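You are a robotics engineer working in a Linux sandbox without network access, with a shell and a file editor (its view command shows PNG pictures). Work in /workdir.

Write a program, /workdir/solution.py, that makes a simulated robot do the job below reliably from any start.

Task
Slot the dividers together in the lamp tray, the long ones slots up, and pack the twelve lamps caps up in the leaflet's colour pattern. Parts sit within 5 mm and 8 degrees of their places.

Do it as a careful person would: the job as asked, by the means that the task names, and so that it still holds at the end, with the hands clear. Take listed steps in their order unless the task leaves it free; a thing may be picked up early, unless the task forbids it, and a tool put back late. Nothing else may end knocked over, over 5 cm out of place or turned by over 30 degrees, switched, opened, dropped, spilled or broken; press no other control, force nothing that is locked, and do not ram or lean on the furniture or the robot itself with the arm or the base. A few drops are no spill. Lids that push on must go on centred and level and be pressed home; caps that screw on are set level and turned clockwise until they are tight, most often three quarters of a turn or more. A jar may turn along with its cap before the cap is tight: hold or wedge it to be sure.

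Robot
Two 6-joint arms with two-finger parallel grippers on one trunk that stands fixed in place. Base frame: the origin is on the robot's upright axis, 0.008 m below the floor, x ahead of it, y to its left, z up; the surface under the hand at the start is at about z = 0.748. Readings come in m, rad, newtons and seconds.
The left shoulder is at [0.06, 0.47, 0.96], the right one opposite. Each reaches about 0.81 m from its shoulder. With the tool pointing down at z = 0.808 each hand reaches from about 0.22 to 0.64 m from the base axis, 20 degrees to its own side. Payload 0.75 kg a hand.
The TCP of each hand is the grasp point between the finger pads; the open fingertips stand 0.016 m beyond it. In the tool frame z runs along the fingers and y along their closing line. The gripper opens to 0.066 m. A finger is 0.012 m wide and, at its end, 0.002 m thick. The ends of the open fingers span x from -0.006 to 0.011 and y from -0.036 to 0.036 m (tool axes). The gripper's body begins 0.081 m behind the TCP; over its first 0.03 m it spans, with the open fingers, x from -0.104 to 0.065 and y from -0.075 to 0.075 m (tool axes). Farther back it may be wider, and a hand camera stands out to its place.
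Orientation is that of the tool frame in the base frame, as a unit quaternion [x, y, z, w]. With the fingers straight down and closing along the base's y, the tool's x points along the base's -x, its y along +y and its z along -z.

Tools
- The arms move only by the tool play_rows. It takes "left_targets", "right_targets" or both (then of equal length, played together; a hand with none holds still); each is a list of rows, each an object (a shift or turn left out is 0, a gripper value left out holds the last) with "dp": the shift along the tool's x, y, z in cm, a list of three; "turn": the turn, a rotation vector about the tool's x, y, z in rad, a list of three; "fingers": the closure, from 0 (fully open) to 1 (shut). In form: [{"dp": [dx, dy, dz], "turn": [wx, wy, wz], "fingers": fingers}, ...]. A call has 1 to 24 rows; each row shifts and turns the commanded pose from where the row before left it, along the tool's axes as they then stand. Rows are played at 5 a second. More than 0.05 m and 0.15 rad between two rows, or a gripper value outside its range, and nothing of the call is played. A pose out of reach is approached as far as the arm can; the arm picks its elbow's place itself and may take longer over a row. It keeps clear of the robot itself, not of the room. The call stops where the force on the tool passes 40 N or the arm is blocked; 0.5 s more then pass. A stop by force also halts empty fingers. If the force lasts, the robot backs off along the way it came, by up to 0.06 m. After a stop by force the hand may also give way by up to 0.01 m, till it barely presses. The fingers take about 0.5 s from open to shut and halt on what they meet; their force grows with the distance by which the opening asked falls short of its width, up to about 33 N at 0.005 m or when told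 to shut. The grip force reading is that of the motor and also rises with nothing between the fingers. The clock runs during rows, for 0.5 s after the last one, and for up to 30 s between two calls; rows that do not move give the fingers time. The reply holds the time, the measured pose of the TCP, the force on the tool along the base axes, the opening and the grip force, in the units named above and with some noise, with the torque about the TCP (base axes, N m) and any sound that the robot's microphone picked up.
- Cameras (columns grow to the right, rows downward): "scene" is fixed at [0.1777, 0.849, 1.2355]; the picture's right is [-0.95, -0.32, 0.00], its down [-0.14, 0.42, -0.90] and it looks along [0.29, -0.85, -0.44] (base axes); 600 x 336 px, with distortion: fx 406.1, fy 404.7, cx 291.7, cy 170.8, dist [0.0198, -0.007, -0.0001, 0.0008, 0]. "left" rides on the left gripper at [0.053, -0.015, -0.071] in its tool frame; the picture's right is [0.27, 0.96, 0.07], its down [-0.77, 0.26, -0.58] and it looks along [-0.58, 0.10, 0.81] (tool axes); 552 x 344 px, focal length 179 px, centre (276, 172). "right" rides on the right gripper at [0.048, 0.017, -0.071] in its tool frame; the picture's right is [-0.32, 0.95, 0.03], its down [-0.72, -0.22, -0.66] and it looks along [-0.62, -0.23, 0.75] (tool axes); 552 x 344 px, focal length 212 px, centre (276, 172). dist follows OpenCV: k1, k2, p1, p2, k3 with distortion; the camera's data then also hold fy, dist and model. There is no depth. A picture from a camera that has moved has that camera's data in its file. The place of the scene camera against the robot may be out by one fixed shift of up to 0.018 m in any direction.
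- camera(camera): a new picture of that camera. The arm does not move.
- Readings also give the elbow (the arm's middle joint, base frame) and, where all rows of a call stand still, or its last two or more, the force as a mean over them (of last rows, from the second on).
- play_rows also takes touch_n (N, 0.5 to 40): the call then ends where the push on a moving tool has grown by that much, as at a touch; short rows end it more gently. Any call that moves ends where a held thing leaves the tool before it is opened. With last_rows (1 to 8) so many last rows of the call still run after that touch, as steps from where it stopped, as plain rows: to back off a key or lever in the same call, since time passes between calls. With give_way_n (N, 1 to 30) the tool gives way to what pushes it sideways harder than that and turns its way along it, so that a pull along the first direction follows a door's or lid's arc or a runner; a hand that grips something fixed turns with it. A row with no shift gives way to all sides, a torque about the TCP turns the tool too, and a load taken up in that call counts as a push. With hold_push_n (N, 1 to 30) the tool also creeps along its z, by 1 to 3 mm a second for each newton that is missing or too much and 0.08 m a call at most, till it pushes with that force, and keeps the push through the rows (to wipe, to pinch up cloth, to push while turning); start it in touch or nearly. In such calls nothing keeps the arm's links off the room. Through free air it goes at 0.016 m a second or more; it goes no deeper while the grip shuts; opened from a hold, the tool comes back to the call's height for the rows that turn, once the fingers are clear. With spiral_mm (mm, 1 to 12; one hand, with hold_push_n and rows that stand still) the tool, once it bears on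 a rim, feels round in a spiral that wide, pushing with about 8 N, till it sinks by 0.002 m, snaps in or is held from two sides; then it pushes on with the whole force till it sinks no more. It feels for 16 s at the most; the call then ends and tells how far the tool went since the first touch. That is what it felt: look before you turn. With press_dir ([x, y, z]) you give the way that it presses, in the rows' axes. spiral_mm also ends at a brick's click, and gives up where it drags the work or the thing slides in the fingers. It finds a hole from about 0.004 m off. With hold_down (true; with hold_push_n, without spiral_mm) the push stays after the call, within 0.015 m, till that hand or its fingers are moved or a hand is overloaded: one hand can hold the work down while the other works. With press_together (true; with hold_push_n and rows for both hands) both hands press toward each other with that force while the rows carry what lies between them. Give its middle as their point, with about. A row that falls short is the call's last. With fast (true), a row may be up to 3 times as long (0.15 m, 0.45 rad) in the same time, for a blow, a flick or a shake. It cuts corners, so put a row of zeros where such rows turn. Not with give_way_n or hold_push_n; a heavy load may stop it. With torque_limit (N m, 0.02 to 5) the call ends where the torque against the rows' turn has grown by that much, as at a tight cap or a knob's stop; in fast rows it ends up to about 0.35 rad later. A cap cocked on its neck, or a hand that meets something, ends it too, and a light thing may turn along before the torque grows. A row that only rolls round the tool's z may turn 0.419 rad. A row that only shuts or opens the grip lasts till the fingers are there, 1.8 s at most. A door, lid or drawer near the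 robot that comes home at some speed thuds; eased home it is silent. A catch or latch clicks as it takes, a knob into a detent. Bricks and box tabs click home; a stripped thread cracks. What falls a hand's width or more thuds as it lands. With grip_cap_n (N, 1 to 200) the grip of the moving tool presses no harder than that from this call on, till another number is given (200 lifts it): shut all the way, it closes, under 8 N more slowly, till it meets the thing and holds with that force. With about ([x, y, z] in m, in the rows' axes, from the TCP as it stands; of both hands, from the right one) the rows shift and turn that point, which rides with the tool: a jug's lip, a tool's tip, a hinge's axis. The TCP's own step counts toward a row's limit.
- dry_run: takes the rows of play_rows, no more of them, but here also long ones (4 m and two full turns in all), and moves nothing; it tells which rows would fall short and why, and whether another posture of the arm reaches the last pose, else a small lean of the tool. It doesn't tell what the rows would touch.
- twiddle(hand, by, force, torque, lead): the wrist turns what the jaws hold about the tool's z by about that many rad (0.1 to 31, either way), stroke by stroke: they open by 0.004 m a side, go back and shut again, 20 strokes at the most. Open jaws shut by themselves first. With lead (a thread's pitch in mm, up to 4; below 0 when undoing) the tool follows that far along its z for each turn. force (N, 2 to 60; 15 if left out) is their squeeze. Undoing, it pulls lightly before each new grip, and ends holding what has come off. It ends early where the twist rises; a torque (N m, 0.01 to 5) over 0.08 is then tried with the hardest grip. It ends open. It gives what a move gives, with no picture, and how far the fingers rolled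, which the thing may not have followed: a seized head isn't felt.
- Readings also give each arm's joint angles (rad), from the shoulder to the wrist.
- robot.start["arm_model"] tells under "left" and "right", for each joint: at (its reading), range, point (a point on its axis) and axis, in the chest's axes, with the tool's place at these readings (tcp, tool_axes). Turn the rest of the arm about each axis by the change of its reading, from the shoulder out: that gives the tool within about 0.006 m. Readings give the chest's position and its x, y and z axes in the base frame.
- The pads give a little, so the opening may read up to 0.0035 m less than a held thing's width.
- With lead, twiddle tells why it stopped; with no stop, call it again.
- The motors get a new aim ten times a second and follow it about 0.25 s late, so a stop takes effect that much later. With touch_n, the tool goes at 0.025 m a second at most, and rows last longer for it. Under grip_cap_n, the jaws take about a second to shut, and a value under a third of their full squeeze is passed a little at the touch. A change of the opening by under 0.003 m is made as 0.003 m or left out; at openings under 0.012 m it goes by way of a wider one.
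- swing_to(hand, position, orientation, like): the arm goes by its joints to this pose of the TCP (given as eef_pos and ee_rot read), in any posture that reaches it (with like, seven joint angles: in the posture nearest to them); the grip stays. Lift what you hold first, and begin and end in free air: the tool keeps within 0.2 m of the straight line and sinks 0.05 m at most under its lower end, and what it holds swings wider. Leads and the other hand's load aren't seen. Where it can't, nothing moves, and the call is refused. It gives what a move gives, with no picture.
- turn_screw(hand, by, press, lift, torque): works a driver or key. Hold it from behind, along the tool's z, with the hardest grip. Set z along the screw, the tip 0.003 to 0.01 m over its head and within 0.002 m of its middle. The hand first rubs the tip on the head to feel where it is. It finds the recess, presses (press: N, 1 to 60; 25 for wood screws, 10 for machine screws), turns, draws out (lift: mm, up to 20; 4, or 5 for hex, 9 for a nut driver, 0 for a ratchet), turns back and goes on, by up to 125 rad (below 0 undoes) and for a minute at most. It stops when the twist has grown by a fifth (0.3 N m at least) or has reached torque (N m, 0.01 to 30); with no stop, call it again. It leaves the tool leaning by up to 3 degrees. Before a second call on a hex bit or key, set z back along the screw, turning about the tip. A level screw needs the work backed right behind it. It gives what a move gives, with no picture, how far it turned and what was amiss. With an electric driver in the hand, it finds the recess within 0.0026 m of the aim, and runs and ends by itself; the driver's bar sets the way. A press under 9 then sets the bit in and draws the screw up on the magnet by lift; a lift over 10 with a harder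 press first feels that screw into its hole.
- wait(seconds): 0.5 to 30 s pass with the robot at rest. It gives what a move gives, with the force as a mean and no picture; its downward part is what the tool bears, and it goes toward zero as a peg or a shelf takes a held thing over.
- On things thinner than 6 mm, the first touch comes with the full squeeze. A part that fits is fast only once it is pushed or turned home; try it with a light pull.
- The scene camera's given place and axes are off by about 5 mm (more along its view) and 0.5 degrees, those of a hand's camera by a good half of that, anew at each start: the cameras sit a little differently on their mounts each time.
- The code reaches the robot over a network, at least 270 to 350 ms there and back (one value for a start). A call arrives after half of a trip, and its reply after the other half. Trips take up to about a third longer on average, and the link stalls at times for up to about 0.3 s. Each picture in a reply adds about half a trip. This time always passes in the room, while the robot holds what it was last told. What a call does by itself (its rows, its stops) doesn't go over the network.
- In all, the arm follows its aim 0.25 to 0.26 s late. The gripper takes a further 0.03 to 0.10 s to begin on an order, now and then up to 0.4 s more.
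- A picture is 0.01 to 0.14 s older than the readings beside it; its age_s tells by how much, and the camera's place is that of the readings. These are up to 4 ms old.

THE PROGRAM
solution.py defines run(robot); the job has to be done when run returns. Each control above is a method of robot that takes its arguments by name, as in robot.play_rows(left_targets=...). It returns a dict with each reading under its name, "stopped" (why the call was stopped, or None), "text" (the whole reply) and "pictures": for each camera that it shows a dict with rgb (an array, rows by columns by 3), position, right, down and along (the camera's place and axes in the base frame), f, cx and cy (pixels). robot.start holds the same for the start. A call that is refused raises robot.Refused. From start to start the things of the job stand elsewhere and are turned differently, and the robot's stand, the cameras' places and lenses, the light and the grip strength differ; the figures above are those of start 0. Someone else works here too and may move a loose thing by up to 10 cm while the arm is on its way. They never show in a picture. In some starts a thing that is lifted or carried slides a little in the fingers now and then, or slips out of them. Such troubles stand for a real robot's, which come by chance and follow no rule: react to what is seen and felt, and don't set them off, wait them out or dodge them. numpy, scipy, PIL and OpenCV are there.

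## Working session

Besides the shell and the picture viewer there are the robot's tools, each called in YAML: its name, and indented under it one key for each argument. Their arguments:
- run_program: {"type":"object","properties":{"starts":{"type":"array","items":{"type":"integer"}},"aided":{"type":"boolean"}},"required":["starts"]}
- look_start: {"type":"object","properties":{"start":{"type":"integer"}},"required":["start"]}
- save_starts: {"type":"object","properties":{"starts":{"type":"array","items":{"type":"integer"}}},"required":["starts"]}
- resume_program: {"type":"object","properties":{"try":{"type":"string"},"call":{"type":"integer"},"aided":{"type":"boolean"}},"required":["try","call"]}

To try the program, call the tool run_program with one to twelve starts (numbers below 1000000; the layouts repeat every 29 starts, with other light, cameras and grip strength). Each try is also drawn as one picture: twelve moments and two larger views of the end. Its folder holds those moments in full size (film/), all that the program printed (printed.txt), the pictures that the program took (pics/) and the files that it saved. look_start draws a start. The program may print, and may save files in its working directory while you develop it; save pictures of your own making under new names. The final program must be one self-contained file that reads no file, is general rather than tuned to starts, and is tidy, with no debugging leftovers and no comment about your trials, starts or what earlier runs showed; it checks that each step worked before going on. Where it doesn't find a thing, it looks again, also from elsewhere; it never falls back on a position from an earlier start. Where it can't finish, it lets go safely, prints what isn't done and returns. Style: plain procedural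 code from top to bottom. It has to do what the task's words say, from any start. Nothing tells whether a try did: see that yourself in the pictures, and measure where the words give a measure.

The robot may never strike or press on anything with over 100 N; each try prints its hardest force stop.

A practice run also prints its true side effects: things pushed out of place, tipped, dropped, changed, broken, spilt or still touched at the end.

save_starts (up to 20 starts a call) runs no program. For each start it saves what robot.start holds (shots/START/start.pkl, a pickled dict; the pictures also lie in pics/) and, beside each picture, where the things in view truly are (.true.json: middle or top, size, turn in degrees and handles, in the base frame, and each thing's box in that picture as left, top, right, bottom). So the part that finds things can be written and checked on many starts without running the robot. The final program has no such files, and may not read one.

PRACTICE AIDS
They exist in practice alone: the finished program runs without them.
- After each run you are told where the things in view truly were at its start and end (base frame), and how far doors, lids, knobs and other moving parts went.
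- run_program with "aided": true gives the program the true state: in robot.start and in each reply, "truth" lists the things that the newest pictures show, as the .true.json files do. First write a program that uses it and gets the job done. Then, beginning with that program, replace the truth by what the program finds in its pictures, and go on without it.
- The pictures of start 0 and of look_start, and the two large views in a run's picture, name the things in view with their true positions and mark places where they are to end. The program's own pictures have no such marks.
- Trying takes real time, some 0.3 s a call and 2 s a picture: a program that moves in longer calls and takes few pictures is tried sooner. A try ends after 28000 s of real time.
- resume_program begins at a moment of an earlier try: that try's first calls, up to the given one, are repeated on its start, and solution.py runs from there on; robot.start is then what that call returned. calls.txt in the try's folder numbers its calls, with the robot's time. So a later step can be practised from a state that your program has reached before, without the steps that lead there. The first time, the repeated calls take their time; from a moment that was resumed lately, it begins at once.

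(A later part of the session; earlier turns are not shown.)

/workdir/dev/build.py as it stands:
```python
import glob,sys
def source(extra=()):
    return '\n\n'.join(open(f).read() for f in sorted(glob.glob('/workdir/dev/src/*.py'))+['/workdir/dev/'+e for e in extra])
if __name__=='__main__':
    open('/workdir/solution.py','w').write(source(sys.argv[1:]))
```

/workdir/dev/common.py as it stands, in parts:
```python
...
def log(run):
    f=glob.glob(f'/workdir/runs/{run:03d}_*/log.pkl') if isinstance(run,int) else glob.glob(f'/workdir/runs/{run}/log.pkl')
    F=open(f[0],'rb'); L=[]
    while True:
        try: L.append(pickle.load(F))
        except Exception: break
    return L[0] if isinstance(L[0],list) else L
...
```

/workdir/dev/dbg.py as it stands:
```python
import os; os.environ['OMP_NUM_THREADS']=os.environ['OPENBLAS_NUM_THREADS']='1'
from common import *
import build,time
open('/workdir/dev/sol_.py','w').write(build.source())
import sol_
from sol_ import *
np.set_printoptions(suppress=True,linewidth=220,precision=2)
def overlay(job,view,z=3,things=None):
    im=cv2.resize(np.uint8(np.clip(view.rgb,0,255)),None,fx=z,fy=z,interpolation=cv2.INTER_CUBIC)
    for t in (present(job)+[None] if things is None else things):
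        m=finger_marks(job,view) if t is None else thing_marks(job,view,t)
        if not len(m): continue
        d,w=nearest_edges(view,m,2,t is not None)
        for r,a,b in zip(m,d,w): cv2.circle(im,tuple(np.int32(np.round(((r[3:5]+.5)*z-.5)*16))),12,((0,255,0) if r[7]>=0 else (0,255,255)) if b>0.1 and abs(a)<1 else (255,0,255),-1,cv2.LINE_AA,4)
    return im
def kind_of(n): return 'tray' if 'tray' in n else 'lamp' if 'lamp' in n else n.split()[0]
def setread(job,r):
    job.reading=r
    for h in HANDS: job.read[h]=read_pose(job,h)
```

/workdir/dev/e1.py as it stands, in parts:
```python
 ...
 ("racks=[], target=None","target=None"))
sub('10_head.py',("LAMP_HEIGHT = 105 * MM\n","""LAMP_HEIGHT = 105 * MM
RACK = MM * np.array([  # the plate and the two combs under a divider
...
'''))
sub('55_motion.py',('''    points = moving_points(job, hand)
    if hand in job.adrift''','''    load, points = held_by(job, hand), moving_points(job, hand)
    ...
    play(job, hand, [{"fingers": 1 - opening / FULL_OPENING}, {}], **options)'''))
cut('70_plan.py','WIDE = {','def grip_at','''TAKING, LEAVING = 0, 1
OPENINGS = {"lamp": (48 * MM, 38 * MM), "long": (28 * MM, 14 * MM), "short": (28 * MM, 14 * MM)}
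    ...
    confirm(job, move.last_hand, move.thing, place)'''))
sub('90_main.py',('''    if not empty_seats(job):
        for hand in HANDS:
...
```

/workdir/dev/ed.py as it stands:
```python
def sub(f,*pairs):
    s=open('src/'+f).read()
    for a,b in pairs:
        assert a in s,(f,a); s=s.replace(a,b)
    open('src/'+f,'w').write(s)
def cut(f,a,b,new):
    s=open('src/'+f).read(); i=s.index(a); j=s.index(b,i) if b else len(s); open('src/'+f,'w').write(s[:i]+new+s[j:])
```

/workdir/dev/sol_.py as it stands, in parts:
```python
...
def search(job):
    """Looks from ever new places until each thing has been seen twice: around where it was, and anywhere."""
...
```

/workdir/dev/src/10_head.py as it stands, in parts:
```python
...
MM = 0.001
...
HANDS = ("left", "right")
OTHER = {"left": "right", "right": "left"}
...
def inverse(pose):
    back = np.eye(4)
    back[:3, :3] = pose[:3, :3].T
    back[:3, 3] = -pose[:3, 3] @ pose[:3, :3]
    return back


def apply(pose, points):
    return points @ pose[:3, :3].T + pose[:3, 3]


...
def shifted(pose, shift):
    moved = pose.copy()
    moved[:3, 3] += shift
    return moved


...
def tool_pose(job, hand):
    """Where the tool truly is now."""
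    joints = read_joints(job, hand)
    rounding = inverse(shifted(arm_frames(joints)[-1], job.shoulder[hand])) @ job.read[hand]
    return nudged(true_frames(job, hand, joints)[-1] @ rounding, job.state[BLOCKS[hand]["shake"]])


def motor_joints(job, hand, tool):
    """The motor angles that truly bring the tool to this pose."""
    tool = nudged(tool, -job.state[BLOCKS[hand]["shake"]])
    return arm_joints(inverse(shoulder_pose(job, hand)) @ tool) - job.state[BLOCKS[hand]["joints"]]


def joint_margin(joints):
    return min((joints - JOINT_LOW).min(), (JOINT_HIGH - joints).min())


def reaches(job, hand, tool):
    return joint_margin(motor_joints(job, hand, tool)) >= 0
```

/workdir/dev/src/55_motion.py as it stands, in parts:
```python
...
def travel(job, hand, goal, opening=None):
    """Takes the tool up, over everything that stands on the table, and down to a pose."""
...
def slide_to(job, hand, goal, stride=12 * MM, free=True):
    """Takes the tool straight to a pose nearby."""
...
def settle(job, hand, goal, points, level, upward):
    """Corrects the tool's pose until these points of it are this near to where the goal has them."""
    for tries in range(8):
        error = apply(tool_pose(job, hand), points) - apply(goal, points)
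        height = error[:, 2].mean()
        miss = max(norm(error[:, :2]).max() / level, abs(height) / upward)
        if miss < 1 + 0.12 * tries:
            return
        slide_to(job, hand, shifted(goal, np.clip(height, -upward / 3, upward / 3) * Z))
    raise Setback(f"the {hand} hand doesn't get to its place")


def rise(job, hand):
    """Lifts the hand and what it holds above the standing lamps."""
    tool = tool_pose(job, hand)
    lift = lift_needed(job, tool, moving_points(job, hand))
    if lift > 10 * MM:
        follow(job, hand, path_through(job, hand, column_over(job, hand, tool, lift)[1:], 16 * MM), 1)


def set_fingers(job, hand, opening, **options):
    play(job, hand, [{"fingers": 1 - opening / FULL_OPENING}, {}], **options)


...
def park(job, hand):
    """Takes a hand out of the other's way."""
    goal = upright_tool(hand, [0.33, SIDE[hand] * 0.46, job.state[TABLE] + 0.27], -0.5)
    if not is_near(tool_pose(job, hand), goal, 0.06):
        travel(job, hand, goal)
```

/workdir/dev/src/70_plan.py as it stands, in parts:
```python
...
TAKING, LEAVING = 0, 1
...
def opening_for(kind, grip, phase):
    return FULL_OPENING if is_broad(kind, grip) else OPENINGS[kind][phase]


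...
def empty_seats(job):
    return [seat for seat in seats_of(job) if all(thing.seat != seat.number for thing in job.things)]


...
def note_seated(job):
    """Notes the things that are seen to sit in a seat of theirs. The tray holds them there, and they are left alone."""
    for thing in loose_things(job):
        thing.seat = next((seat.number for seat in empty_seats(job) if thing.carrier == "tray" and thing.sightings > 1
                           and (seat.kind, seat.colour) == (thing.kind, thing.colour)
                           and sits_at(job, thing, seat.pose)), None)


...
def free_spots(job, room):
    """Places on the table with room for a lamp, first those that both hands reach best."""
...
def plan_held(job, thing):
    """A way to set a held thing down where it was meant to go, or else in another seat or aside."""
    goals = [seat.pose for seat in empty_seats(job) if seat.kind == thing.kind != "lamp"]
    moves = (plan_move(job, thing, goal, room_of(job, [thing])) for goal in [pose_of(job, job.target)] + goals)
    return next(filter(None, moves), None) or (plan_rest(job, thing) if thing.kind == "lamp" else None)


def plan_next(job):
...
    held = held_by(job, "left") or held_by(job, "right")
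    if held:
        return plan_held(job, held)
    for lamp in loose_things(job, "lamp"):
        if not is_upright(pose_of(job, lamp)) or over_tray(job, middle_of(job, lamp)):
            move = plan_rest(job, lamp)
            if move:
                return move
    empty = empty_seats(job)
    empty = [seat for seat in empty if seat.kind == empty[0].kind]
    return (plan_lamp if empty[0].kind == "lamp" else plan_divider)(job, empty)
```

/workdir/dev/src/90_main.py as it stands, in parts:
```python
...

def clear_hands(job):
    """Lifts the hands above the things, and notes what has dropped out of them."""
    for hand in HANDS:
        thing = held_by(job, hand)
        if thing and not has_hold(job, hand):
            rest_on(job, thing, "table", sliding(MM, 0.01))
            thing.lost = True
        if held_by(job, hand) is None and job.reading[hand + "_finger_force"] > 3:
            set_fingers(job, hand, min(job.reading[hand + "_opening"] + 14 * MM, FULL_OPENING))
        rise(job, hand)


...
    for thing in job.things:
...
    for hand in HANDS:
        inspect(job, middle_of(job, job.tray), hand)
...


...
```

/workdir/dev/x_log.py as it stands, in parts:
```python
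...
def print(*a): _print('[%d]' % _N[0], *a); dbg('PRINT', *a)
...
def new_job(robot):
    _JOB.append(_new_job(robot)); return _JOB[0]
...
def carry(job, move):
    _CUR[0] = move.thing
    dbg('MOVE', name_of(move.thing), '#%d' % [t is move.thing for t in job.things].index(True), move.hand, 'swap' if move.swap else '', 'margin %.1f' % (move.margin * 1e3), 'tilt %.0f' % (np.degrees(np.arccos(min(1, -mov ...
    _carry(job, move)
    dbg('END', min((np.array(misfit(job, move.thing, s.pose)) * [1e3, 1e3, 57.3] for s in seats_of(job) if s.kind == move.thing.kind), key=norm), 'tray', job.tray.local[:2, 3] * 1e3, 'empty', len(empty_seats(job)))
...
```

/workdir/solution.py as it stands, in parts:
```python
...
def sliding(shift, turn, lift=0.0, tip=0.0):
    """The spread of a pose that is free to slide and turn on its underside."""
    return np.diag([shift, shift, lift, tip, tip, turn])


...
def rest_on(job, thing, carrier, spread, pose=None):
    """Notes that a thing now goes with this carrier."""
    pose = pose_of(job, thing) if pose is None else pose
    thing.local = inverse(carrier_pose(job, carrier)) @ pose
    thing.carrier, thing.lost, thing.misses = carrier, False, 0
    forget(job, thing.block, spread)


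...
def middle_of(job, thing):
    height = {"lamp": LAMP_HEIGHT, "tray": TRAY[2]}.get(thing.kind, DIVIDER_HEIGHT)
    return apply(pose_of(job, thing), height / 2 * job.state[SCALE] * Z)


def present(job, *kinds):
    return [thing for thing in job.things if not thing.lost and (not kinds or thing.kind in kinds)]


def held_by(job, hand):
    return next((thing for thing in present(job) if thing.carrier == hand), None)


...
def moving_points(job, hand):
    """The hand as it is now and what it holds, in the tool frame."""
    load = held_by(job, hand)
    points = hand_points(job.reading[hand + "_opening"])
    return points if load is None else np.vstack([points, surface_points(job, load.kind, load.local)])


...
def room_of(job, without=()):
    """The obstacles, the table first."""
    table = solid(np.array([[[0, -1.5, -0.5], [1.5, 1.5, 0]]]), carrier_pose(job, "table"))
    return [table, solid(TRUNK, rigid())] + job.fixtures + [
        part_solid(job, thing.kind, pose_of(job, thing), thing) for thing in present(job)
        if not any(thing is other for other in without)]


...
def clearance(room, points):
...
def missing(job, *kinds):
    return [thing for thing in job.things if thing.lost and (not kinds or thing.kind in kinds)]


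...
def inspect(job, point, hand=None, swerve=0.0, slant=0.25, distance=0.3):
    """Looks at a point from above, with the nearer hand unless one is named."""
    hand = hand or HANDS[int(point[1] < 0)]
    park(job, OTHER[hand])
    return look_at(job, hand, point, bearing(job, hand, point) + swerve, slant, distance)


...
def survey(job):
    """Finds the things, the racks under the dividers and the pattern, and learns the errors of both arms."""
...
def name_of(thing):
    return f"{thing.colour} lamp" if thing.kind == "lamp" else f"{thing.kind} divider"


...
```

View /workdir/view/a.png

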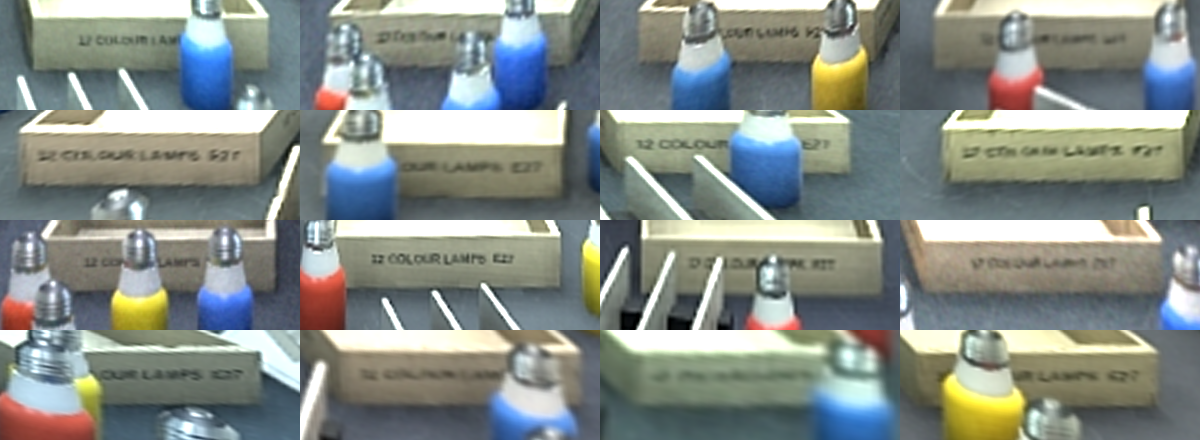

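```bash
cd /workdir/runs; grep "MOVE\|PRINT\|LOST\|found" 017_start59/out.txt | awk -F'[][ ]' '$2>=270 && $2<=560' | cut -c1-150; cd ../dev; git -C . status >/dev/null 2>&1; cat > calls.py <<'E'
from dbg import *
import sys
L=log(sys.argv[1])
for i in range(int(sys.argv[2]),int(sys.argv[3])):
    n,k,r=L[i]
    if n!='play_rows': print(i,n); continue
    h='left' if 'left_targets' in k else 'right'; rows=k[h+'_targets']
    print(i,h[0],len(rows),np.sum([x.get('dp',[0,0,0]) for x in rows],0)*10,'pos',np.array(r[h+'_eef_pos'])*1e3,'F',np.array(r[h+'_contact_force']),'q',np.delete(r[h+'_joint angles'],2).round(3), 'STOP' if r['stopped'] else '')
E
python3 calls.py 017_start59 449 461; python3 calls.py 017_start59 517 529
```

```text
[278 522] MOVE yellow lamp #13 right  margin 8.4 tilt 24 [ 629.  -382.1  839.6] [555.1 -53.4 843.5]
[289 544] PRINT Setback: the right arm stopped: stopped in row 7 (right hand): the held thing left the tool; the commanded pose is now the measured on
[293 548]   look r look_at 0.4s o66.0 tray 0.00/0 it 0.97/48 tilt 0.0 pad [-71.8  35.3 295.2] ang -8.7 | true [-134.6  137.9   -1.1] 0 lamp#13 found
[297 558] MOVE yellow lamp #13 right  margin 8.4 tilt 24 [ 626.8 -380.6  839.6] [555.2 -53.4 843.5]
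[321 595] MOVE red lamp #8 left  margin 9.0 tilt -16 [562.7 518.5 837.9] [536.5  73.4 841.9]
[353 647] MOVE blue lamp #11 left  margin 9.0 tilt 16 [319.8 -59.2 839.6] [495.6  40.6 843.6]
[378 689] MOVE blue lamp #17 right  margin 9.0 tilt 16 [ 521.8 -458.9  839.6] [479.  -36.2 843.6]
[402 729] MOVE yellow lamp #10 left  margin 9.0 tilt 16 [576.7 228.6 839.6] [448.2   9.8 843.6]
[428 772] MOVE red lamp #15 right  margin 8.1 tilt 8 [ 499.2 -240.6  839.4] [510.4 -82.4 843.4]
[438 792] PRINT Setback: the right arm stopped: stopped in row 5 (right hand): the held thing left the tool; the commanded pose is now the measured on
[442 797]   look r look_at 0.9s o65.6 tray 0.95/168 it 0.94/46 tilt 87.1 pad [-282.7   88.5  -27.7] ang -85.5 | true [-5.7 -1.7  1.2] 91 lamp#15 found
[445 800] MOVE red lamp #15 right  margin 6.5 tilt -64 [ 593.6 -309.9  767. ] [321.   -6.  831.9]
[460 828] PRINT Setback: the right hand doesn't get to its place
[461 830] MOVE red lamp #15 right  margin 7.0 tilt 72 [ 597.3 -312.2  765.1] [319.7  -4.7 836.4]
[487 877] MOVE red lamp #15 right  margin 8.2 tilt 8 [317.3   2.4 839.4] [509.9 -82.5 843.5]
[512 915] MOVE blue lamp #7 left  margin 9.0 tilt 8 [443.5 385.7 839.5] [511.2 116.3 843.5]
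[528 939] PRINT Setback: the left hand doesn't get to its place
[529 941] MOVE blue lamp #7 left  margin 9.0 tilt 8 [443.7 384.9 839.5] [511.3 116.2 843.5]
[556 979] MOVE yellow lamp #14 right  margin 8.4 tilt 40 [ 508.1 -174.8  839.1] [461.   85.5 843.2]
449 r 10 [52.59 24.97 91.55] pos [ 588.6 -320.4  809.2] F [5.3 0.  4. ] q [ 0.09  1.06  0.77  0.52  1.55 -2.49] 
450 camera
451 r 4 [13.52 -5.08 17.13] pos [ 596.5 -314.9  786. ] F [-28.6  -1.1   3.6] q [ 0.09  1.2   0.59  0.55  1.62 -2.48] 
452 camera
453 r 2 [ -9.38 -13.03 -25.27] pos [ 600.4 -314.3  794.2] F [ 3.2  1.4 -5.1] q [ 0.09  1.2   0.56  0.56  1.63 -2.46] 
454 r 2 [0.98 2.35 4.04] pos [ 597.6 -314.8  789. ] F [30.8  3.8 -6.5] q [ 0.09  1.19  0.59  0.56  1.62 -2.47] 
455 r 2 [ 7.03 10.89 20.68] pos [ 596.4 -314.4  786.6] F [8.2 0.3 1.9] q [ 0.09  1.19  0.6   0.56  1.61 -2.48] 
456 r 2 [-0.12 -0.29 -0.51] pos [ 596.4 -314.4  786.6] F [ 0.2 -1.5  2.3] q [ 0.09  1.19  0.6   0.56  1.61 -2.48] 
457 r 2 [-0.12 -0.29 -0.51] pos [ 596.4 -314.4  786.6] F [1.8 0.1 1.2] q [ 0.09  1.19  0.6   0.56  1.61 -2.48] 
458 r 2 [-0.12 -0.28 -0.51] pos [ 597.8 -314.2  788. ] F [-28.   -2.2   4. ] q [ 0.09  1.19  0.59  0.56  1.61 -2.48] 
459 r 2 [-0.18  0.01 -0.17] pos [ 597.9 -314.2  788.1] F [-28.7  -1.8   4.8] q [ 0.09  1.19  0.59  0.56  1.61 -2.48] 
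460 r 2 [-0.18  0.04 -0.15] pos [ 598.3 -313.7  789.2] F [-22.8  -1.3   3.7] q [ 0.09  1.21  0.56  0.56  1.63 -2.47] 
517 camera
518 l 2 [-2.57 -0.61 -8.7 ] pos [448.4 384.5 868.3] F [11.4 -2.6 -1.7] q [ 0.2   0.23  1.96  0.06  0.82 -0.05] 
519 l 4 [11.08  2.57 44.9 ] pos [446.9 385.2 833.1] F [ 2.6 -1.1  5.2] q [ 0.2   0.3   1.99  0.06  0.72 -0.05] 
520 camera
521 l 2 [ -4.61  -0.59 -10.74] pos [446.6 385.3 832.1] F [12.7 -2.7 -2.3] q [ 0.2   0.3   2.    0.06  0.71 -0.06] 
522 l 2 [ 0.5  -0.1  -0.17] pos [446.6 385.3 832.1] F [11.5 -2.5 -3.1] q [ 0.2   0.3   2.    0.06  0.71 -0.06] 
523 l 2 [ 0.5  -0.1  -0.17] pos [445.8 385.4 831.5] F [13.4 -4.  -4. ] q [ 0.2   0.3   2.    0.06  0.71 -0.06] 
524 l 2 [ 0.29 -0.04 -0.27] pos [445.9 385.8 831.5] F [11.9 -3.9 -4.4] q [ 0.19  0.3   2.    0.06  0.71 -0.07] 
525 l 2 [ 0.29 -0.11 -0.26] pos [445.7 385.4 831.1] F [12.2 -3.3 -3.8] q [ 0.19  0.3   2.    0.07  0.71 -0.07] 
526 l 2 [ 3.09 -1.1  -0.27] pos [443.5 387.  830.9] F [10.6 -1.2 -7.1] q [ 0.2   0.3   2.    0.05  0.72 -0.06] 
527 l 2 [-3.01  1.31 -0.56] pos [444.6 386.4 830.8] F [12.2 -3.6 -5.3] q [ 0.19  0.3   2.    0.07  0.72 -0.07] 
528 l 2 [ 0.09 -3.15 -0.25] pos [444.3 384.9 831. ] F [12.8 -1.8 -5.6] q [ 0.2   0.3   2.    0.07  0.72 -0.07] 
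```

```bash
cd /workdir/dev; cat > slides.py <<'E'
import re,sys,glob
for f in sorted(sum((glob.glob(f'/workdir/runs/{a}/out.txt') for a in sys.argv[1:]),[])):
    last=None;name=None
    for l in open(f):
        if 'MOVE' in l:
            name=' '.join(l.split()[3:5]); last=last if 'held' in l else None
        if 'left the tool' in l and '!!' in l: print(f.split('/')[3],l.split(']')[0],name,'OUT',l.split('row')[1][:3]); last=None
        m=re.search(r'look (.) (take|watch|hand_over) .* o([\d.]+) .*pad \[ *([-\d.]+) +([-\d.]+) +([-\d.]+) *\] ang ([-\d.]+)',l)
        if m and (float(m[3])<5 or 'lamp' in name and float(m[3])<30):
            v=[float(m[i]) for i in (4,6,7)]
            if last and last[0]==m[1] and (abs(v[1]-last[1][1])>2.5 or abs(v[2]-last[1][2])>3.5): print(f.split('/')[3],l.split(']')[0],name,m[2],last[1],v)
            last=m[1],v
E
python3 slides.py '016*' '017*' | grep -v "016_start6[14]"; awk -F'[][ ]' '$2>=84 && $2<=108' ../runs/017_start61/out.txt | cut -c1-160
```

```text
016_start31 [170 301 short divider watch [0.1, 44.3, -19.8] [0.6, 48.1, -18.9]
016_start31 [325 551 blue lamp OUT  5 
016_start58 [216 398 blue lamp take [0.2, 84.4, -56.3] [-0.9, 94.6, -57.2]
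016_start58 [451 786 blue lamp OUT  7 
016_start58 [475 830 blue lamp OUT  6 
016_start58 [497 871 blue lamp watch [0.3, 84.2, -56.5] [-0.0, 89.8, -58.0]
016_start59 [114 221 short divider watch [58.4, 52.0, -10.3] [60.1, 54.6, -16.5]
016_start59 [144 267 short divider watch [61.2, 56.0, -20.4] [61.3, 55.8, -29.4]
016_start59 [367 617 red lamp OUT  10
016_start63 [77 172 long divider watch [-20.0, 44.7, -20.0] [-20.3, 43.5, -33.5]
016_start63 [81 182 long divider watch [-20.3, 43.5, -33.5] [-19.4, 40.6, -35.3]
017_start59 [219 428 blue lamp watch [0.6, 94.8, -40.7] [0.5, 99.7, -40.7]
017_start59 [289 540 yellow lamp OUT  7 
017_start59 [438 789 red lamp OUT  5 
017_start59 [597 1050 red lamp take [-0.3, 92.6, -0.6] [-0.3, 101.7, -0.8]
017_start61 [103 237 long divider watch [33.1, 39.6, 10.0] [35.1, 43.8, 16.5]
017_start61 [508 958 red lamp OUT  6 
017_start64 [474 867 blue lamp watch [2.2, 91.9, 29.2] [2.5, 99.4, 27.5]
[84 188]   look l take 0.2s o2.7 tray 0.00/0 it 0.47/3 tilt 0.2 pad [-20.2   0.8  40.1] ang -49.9 | true [ 1.6 -1.8 -1.5] 0
[86 191]   look l take 0.3s o2.7 tray 0.00/0 it 0.47/3 tilt 0.5 pad [-20.3   0.8  40.1] ang -49.9 | true [ 2.2 -2.3 -2. ] 1
[90 205]   look l hand_over 0.5s o2.7 tray 0.00/0 it 0.24/3 tilt 22.9 pad [-20.2   0.8  40.1] ang -49.9 | true [ 3.6 -2.1 -1.1] 23
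[91 205]   look r hand_over 0.6s o28.1 tray 0.98/133 it 0.99/87 tilt 23.1 pad [-20.5   0.8  41.6] ang -50.1 | true [ 3.7 -2.5  0.4] 23 low#5 0.30/43
[93 209]   look r close_in 2.7s o28.1 tray 1.00/113 it 0.98/103 tilt 23.3 pad [-20.9   0.8  43.2] ang -50.3 | true [ 4.1 -2.8  2.3] 23 short#5 LOST
[95 213]   look r close_in 2.5s o28.1 tray 1.00/80 it 0.90/124 tilt 23.0 pad [-21.1   0.8  42.7] ang -50.1 | true [ 3.9 -2.4  1.8] 23
[100 225]   look r hand_over 2.6s o2.7 tray 0.98/220 it 0.87/54 tilt 23.2 pad [33.1  0.3 39.6] ang 10.0 | true [ 3.4 -2.5  0.6] 23
[103 237]   look r watch 0.7s o2.7 tray 0.97/361 it 1.00/60 tilt 6.7 pad [35.1  0.3 43.8] ang 16.5 | true [ 3.4 -1.8  0.2] 8 short#5 found
[105 242]   look l look_at 0.7s o65.9 tray 1.00/273 it 0.80/64 tilt 8.2 pad [35.   0.1 41.5] ang 17.9 | true [ 3.7 -1.7 -1.3] 8
[105 242] PRINT Setback: the long divider has slid in the fingers, or its place has moved
[106 245] MOVE long divider #1 right  margin 3.9 tilt -18 held [463.6 -75.1 791.3]
```

```bash
cd /workdir/dev; cat > e2.py <<'E'
from ed import *
sub('10_head.py',("    return joint_margin(motor_joints(job, hand, tool)) >= 0","    return joint_margin(motor_joints(job, hand, tool)) >= 0.012"))
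sub('55_motion.py',("        slide_to(job, hand, shifted(goal, np.clip(height, -upward / 3, upward / 3) * Z))\n",
"""        boost = 1.5 * MM * tries * (height < -upward)  # The shoulder sticks on the way up.
        slide_to(job, hand, shifted(goal, (np.clip(height, -upward / 3, upward / 3) + boost) * Z))
"""))
cut('90_main.py','def look_over',None,'''def set_down(job, thing):
    """Lets go of a thing as it is held, low over the freest part of the table."""
    hand, room = thing.carrier, room_of(job, [thing])
    tool, points = tool_pose(job, hand), moving_points(job, hand)
    offset = np.r_[middle_of(job, thing)[:2], apply(tool, points)[:, 2].min() - 2 * MM]
    poses = [shifted(tool, spot[:3, 3] - offset) for spot in free_spots(job, room)]
    park(job, OTHER[hand])
    travel(job, hand, max(poses, key=lambda pose: (reaches(job, hand, pose), clearance(room[1:], apply(pose, points)))))
    set_fingers(job, hand, opening_for(thing.kind, inverse(thing.local), TAKING))
    rest_on(job, thing, "table", sliding(MM, 0.01))
    thing.lost = True
    rise(job, hand)


def look_over(job):
    """Looks at the full tray with both hands. A lamp that both plainly miss counts as lost."""
    for thing in job.things:
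        thing.misses = 0
    for hand in HANDS:
        inspect(job, middle_of(job, job.tray), hand)
    for lamp in present(job, "lamp"):
        if lamp.misses >= 2:
            lamp.lost, lamp.seat = True, None


def next_step(job):
    """Does what the scene asks for next. False when nothing more can be done."""
    clear_hands(job)
    if job.pattern is None:
        survey(job)
    load = held_by(job, "left") or held_by(job, "right")
    if missing(job) and job.searches < MOST_SEARCHES and (load is None or job.tray.lost):
        search(job)
    if job.tray.lost:
        return job.searches < MOST_SEARCHES
    note_seated(job)
    if not empty_seats(job):
        look_over(job)
        return bool(empty_seats(job))
    move = plan_held(job, load) if load else plan_next(job)
    if move:
        carry(job, move)
    elif job.failed:
        job.failed.clear()
    elif load:
        set_down(job, load)
    else:
        return False
    return True


def finish(job):
    clear_hands(job)
    for hand in HANDS:
        if held_by(job, hand):
            set_down(job, held_by(job, hand))
        park(job, hand)


def run(robot):
    job = new_job(robot)
    for _ in range(MOST_STEPS):
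        try:
            if not next_step(job):
                break
        except (Setback, robot.Refused) as setback:
            print("Setback:", setback)
            if job.pattern is None and job.searches >= MOST_SEARCHES:
                break
    try:
        finish(job)
    except (Setback, robot.Refused) as setback:
        print("Setback:", setback)
    if job.pattern is None or job.tray.lost:
        print("Not done: the tray, its parts or the pattern weren't found.")
    elif empty_seats(job):
        print("Not done. Not in place:", ", ".join(name_of(seat) for seat in empty_seats(job)))
    else:
        print("Done: the dividers are slotted together and the lamps stand in the leaflet's pattern.")
''')
sub('90_main.py',("def clear_hands","MOST_STEPS, MOST_SEARCHES = 60, 3\n\n\ndef clear_hands"))
sub('70_plan.py',('''    """The next move: of a thing in the hand, of a lamp that has gone astray, or toward the next seat."""
    held = held_by(job, "left") or held_by(job, "right")
    if held:
        return plan_held(job, held)
''','''    """The next move: of a lamp that has gone astray, or toward filling the next seat."""
'''))
E
python3 e2.py; python3 build.py x_log.py; python3 -c "import ast;ast.parse(open('/workdir/solution.py').read())"
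```

```text
(no output)
```

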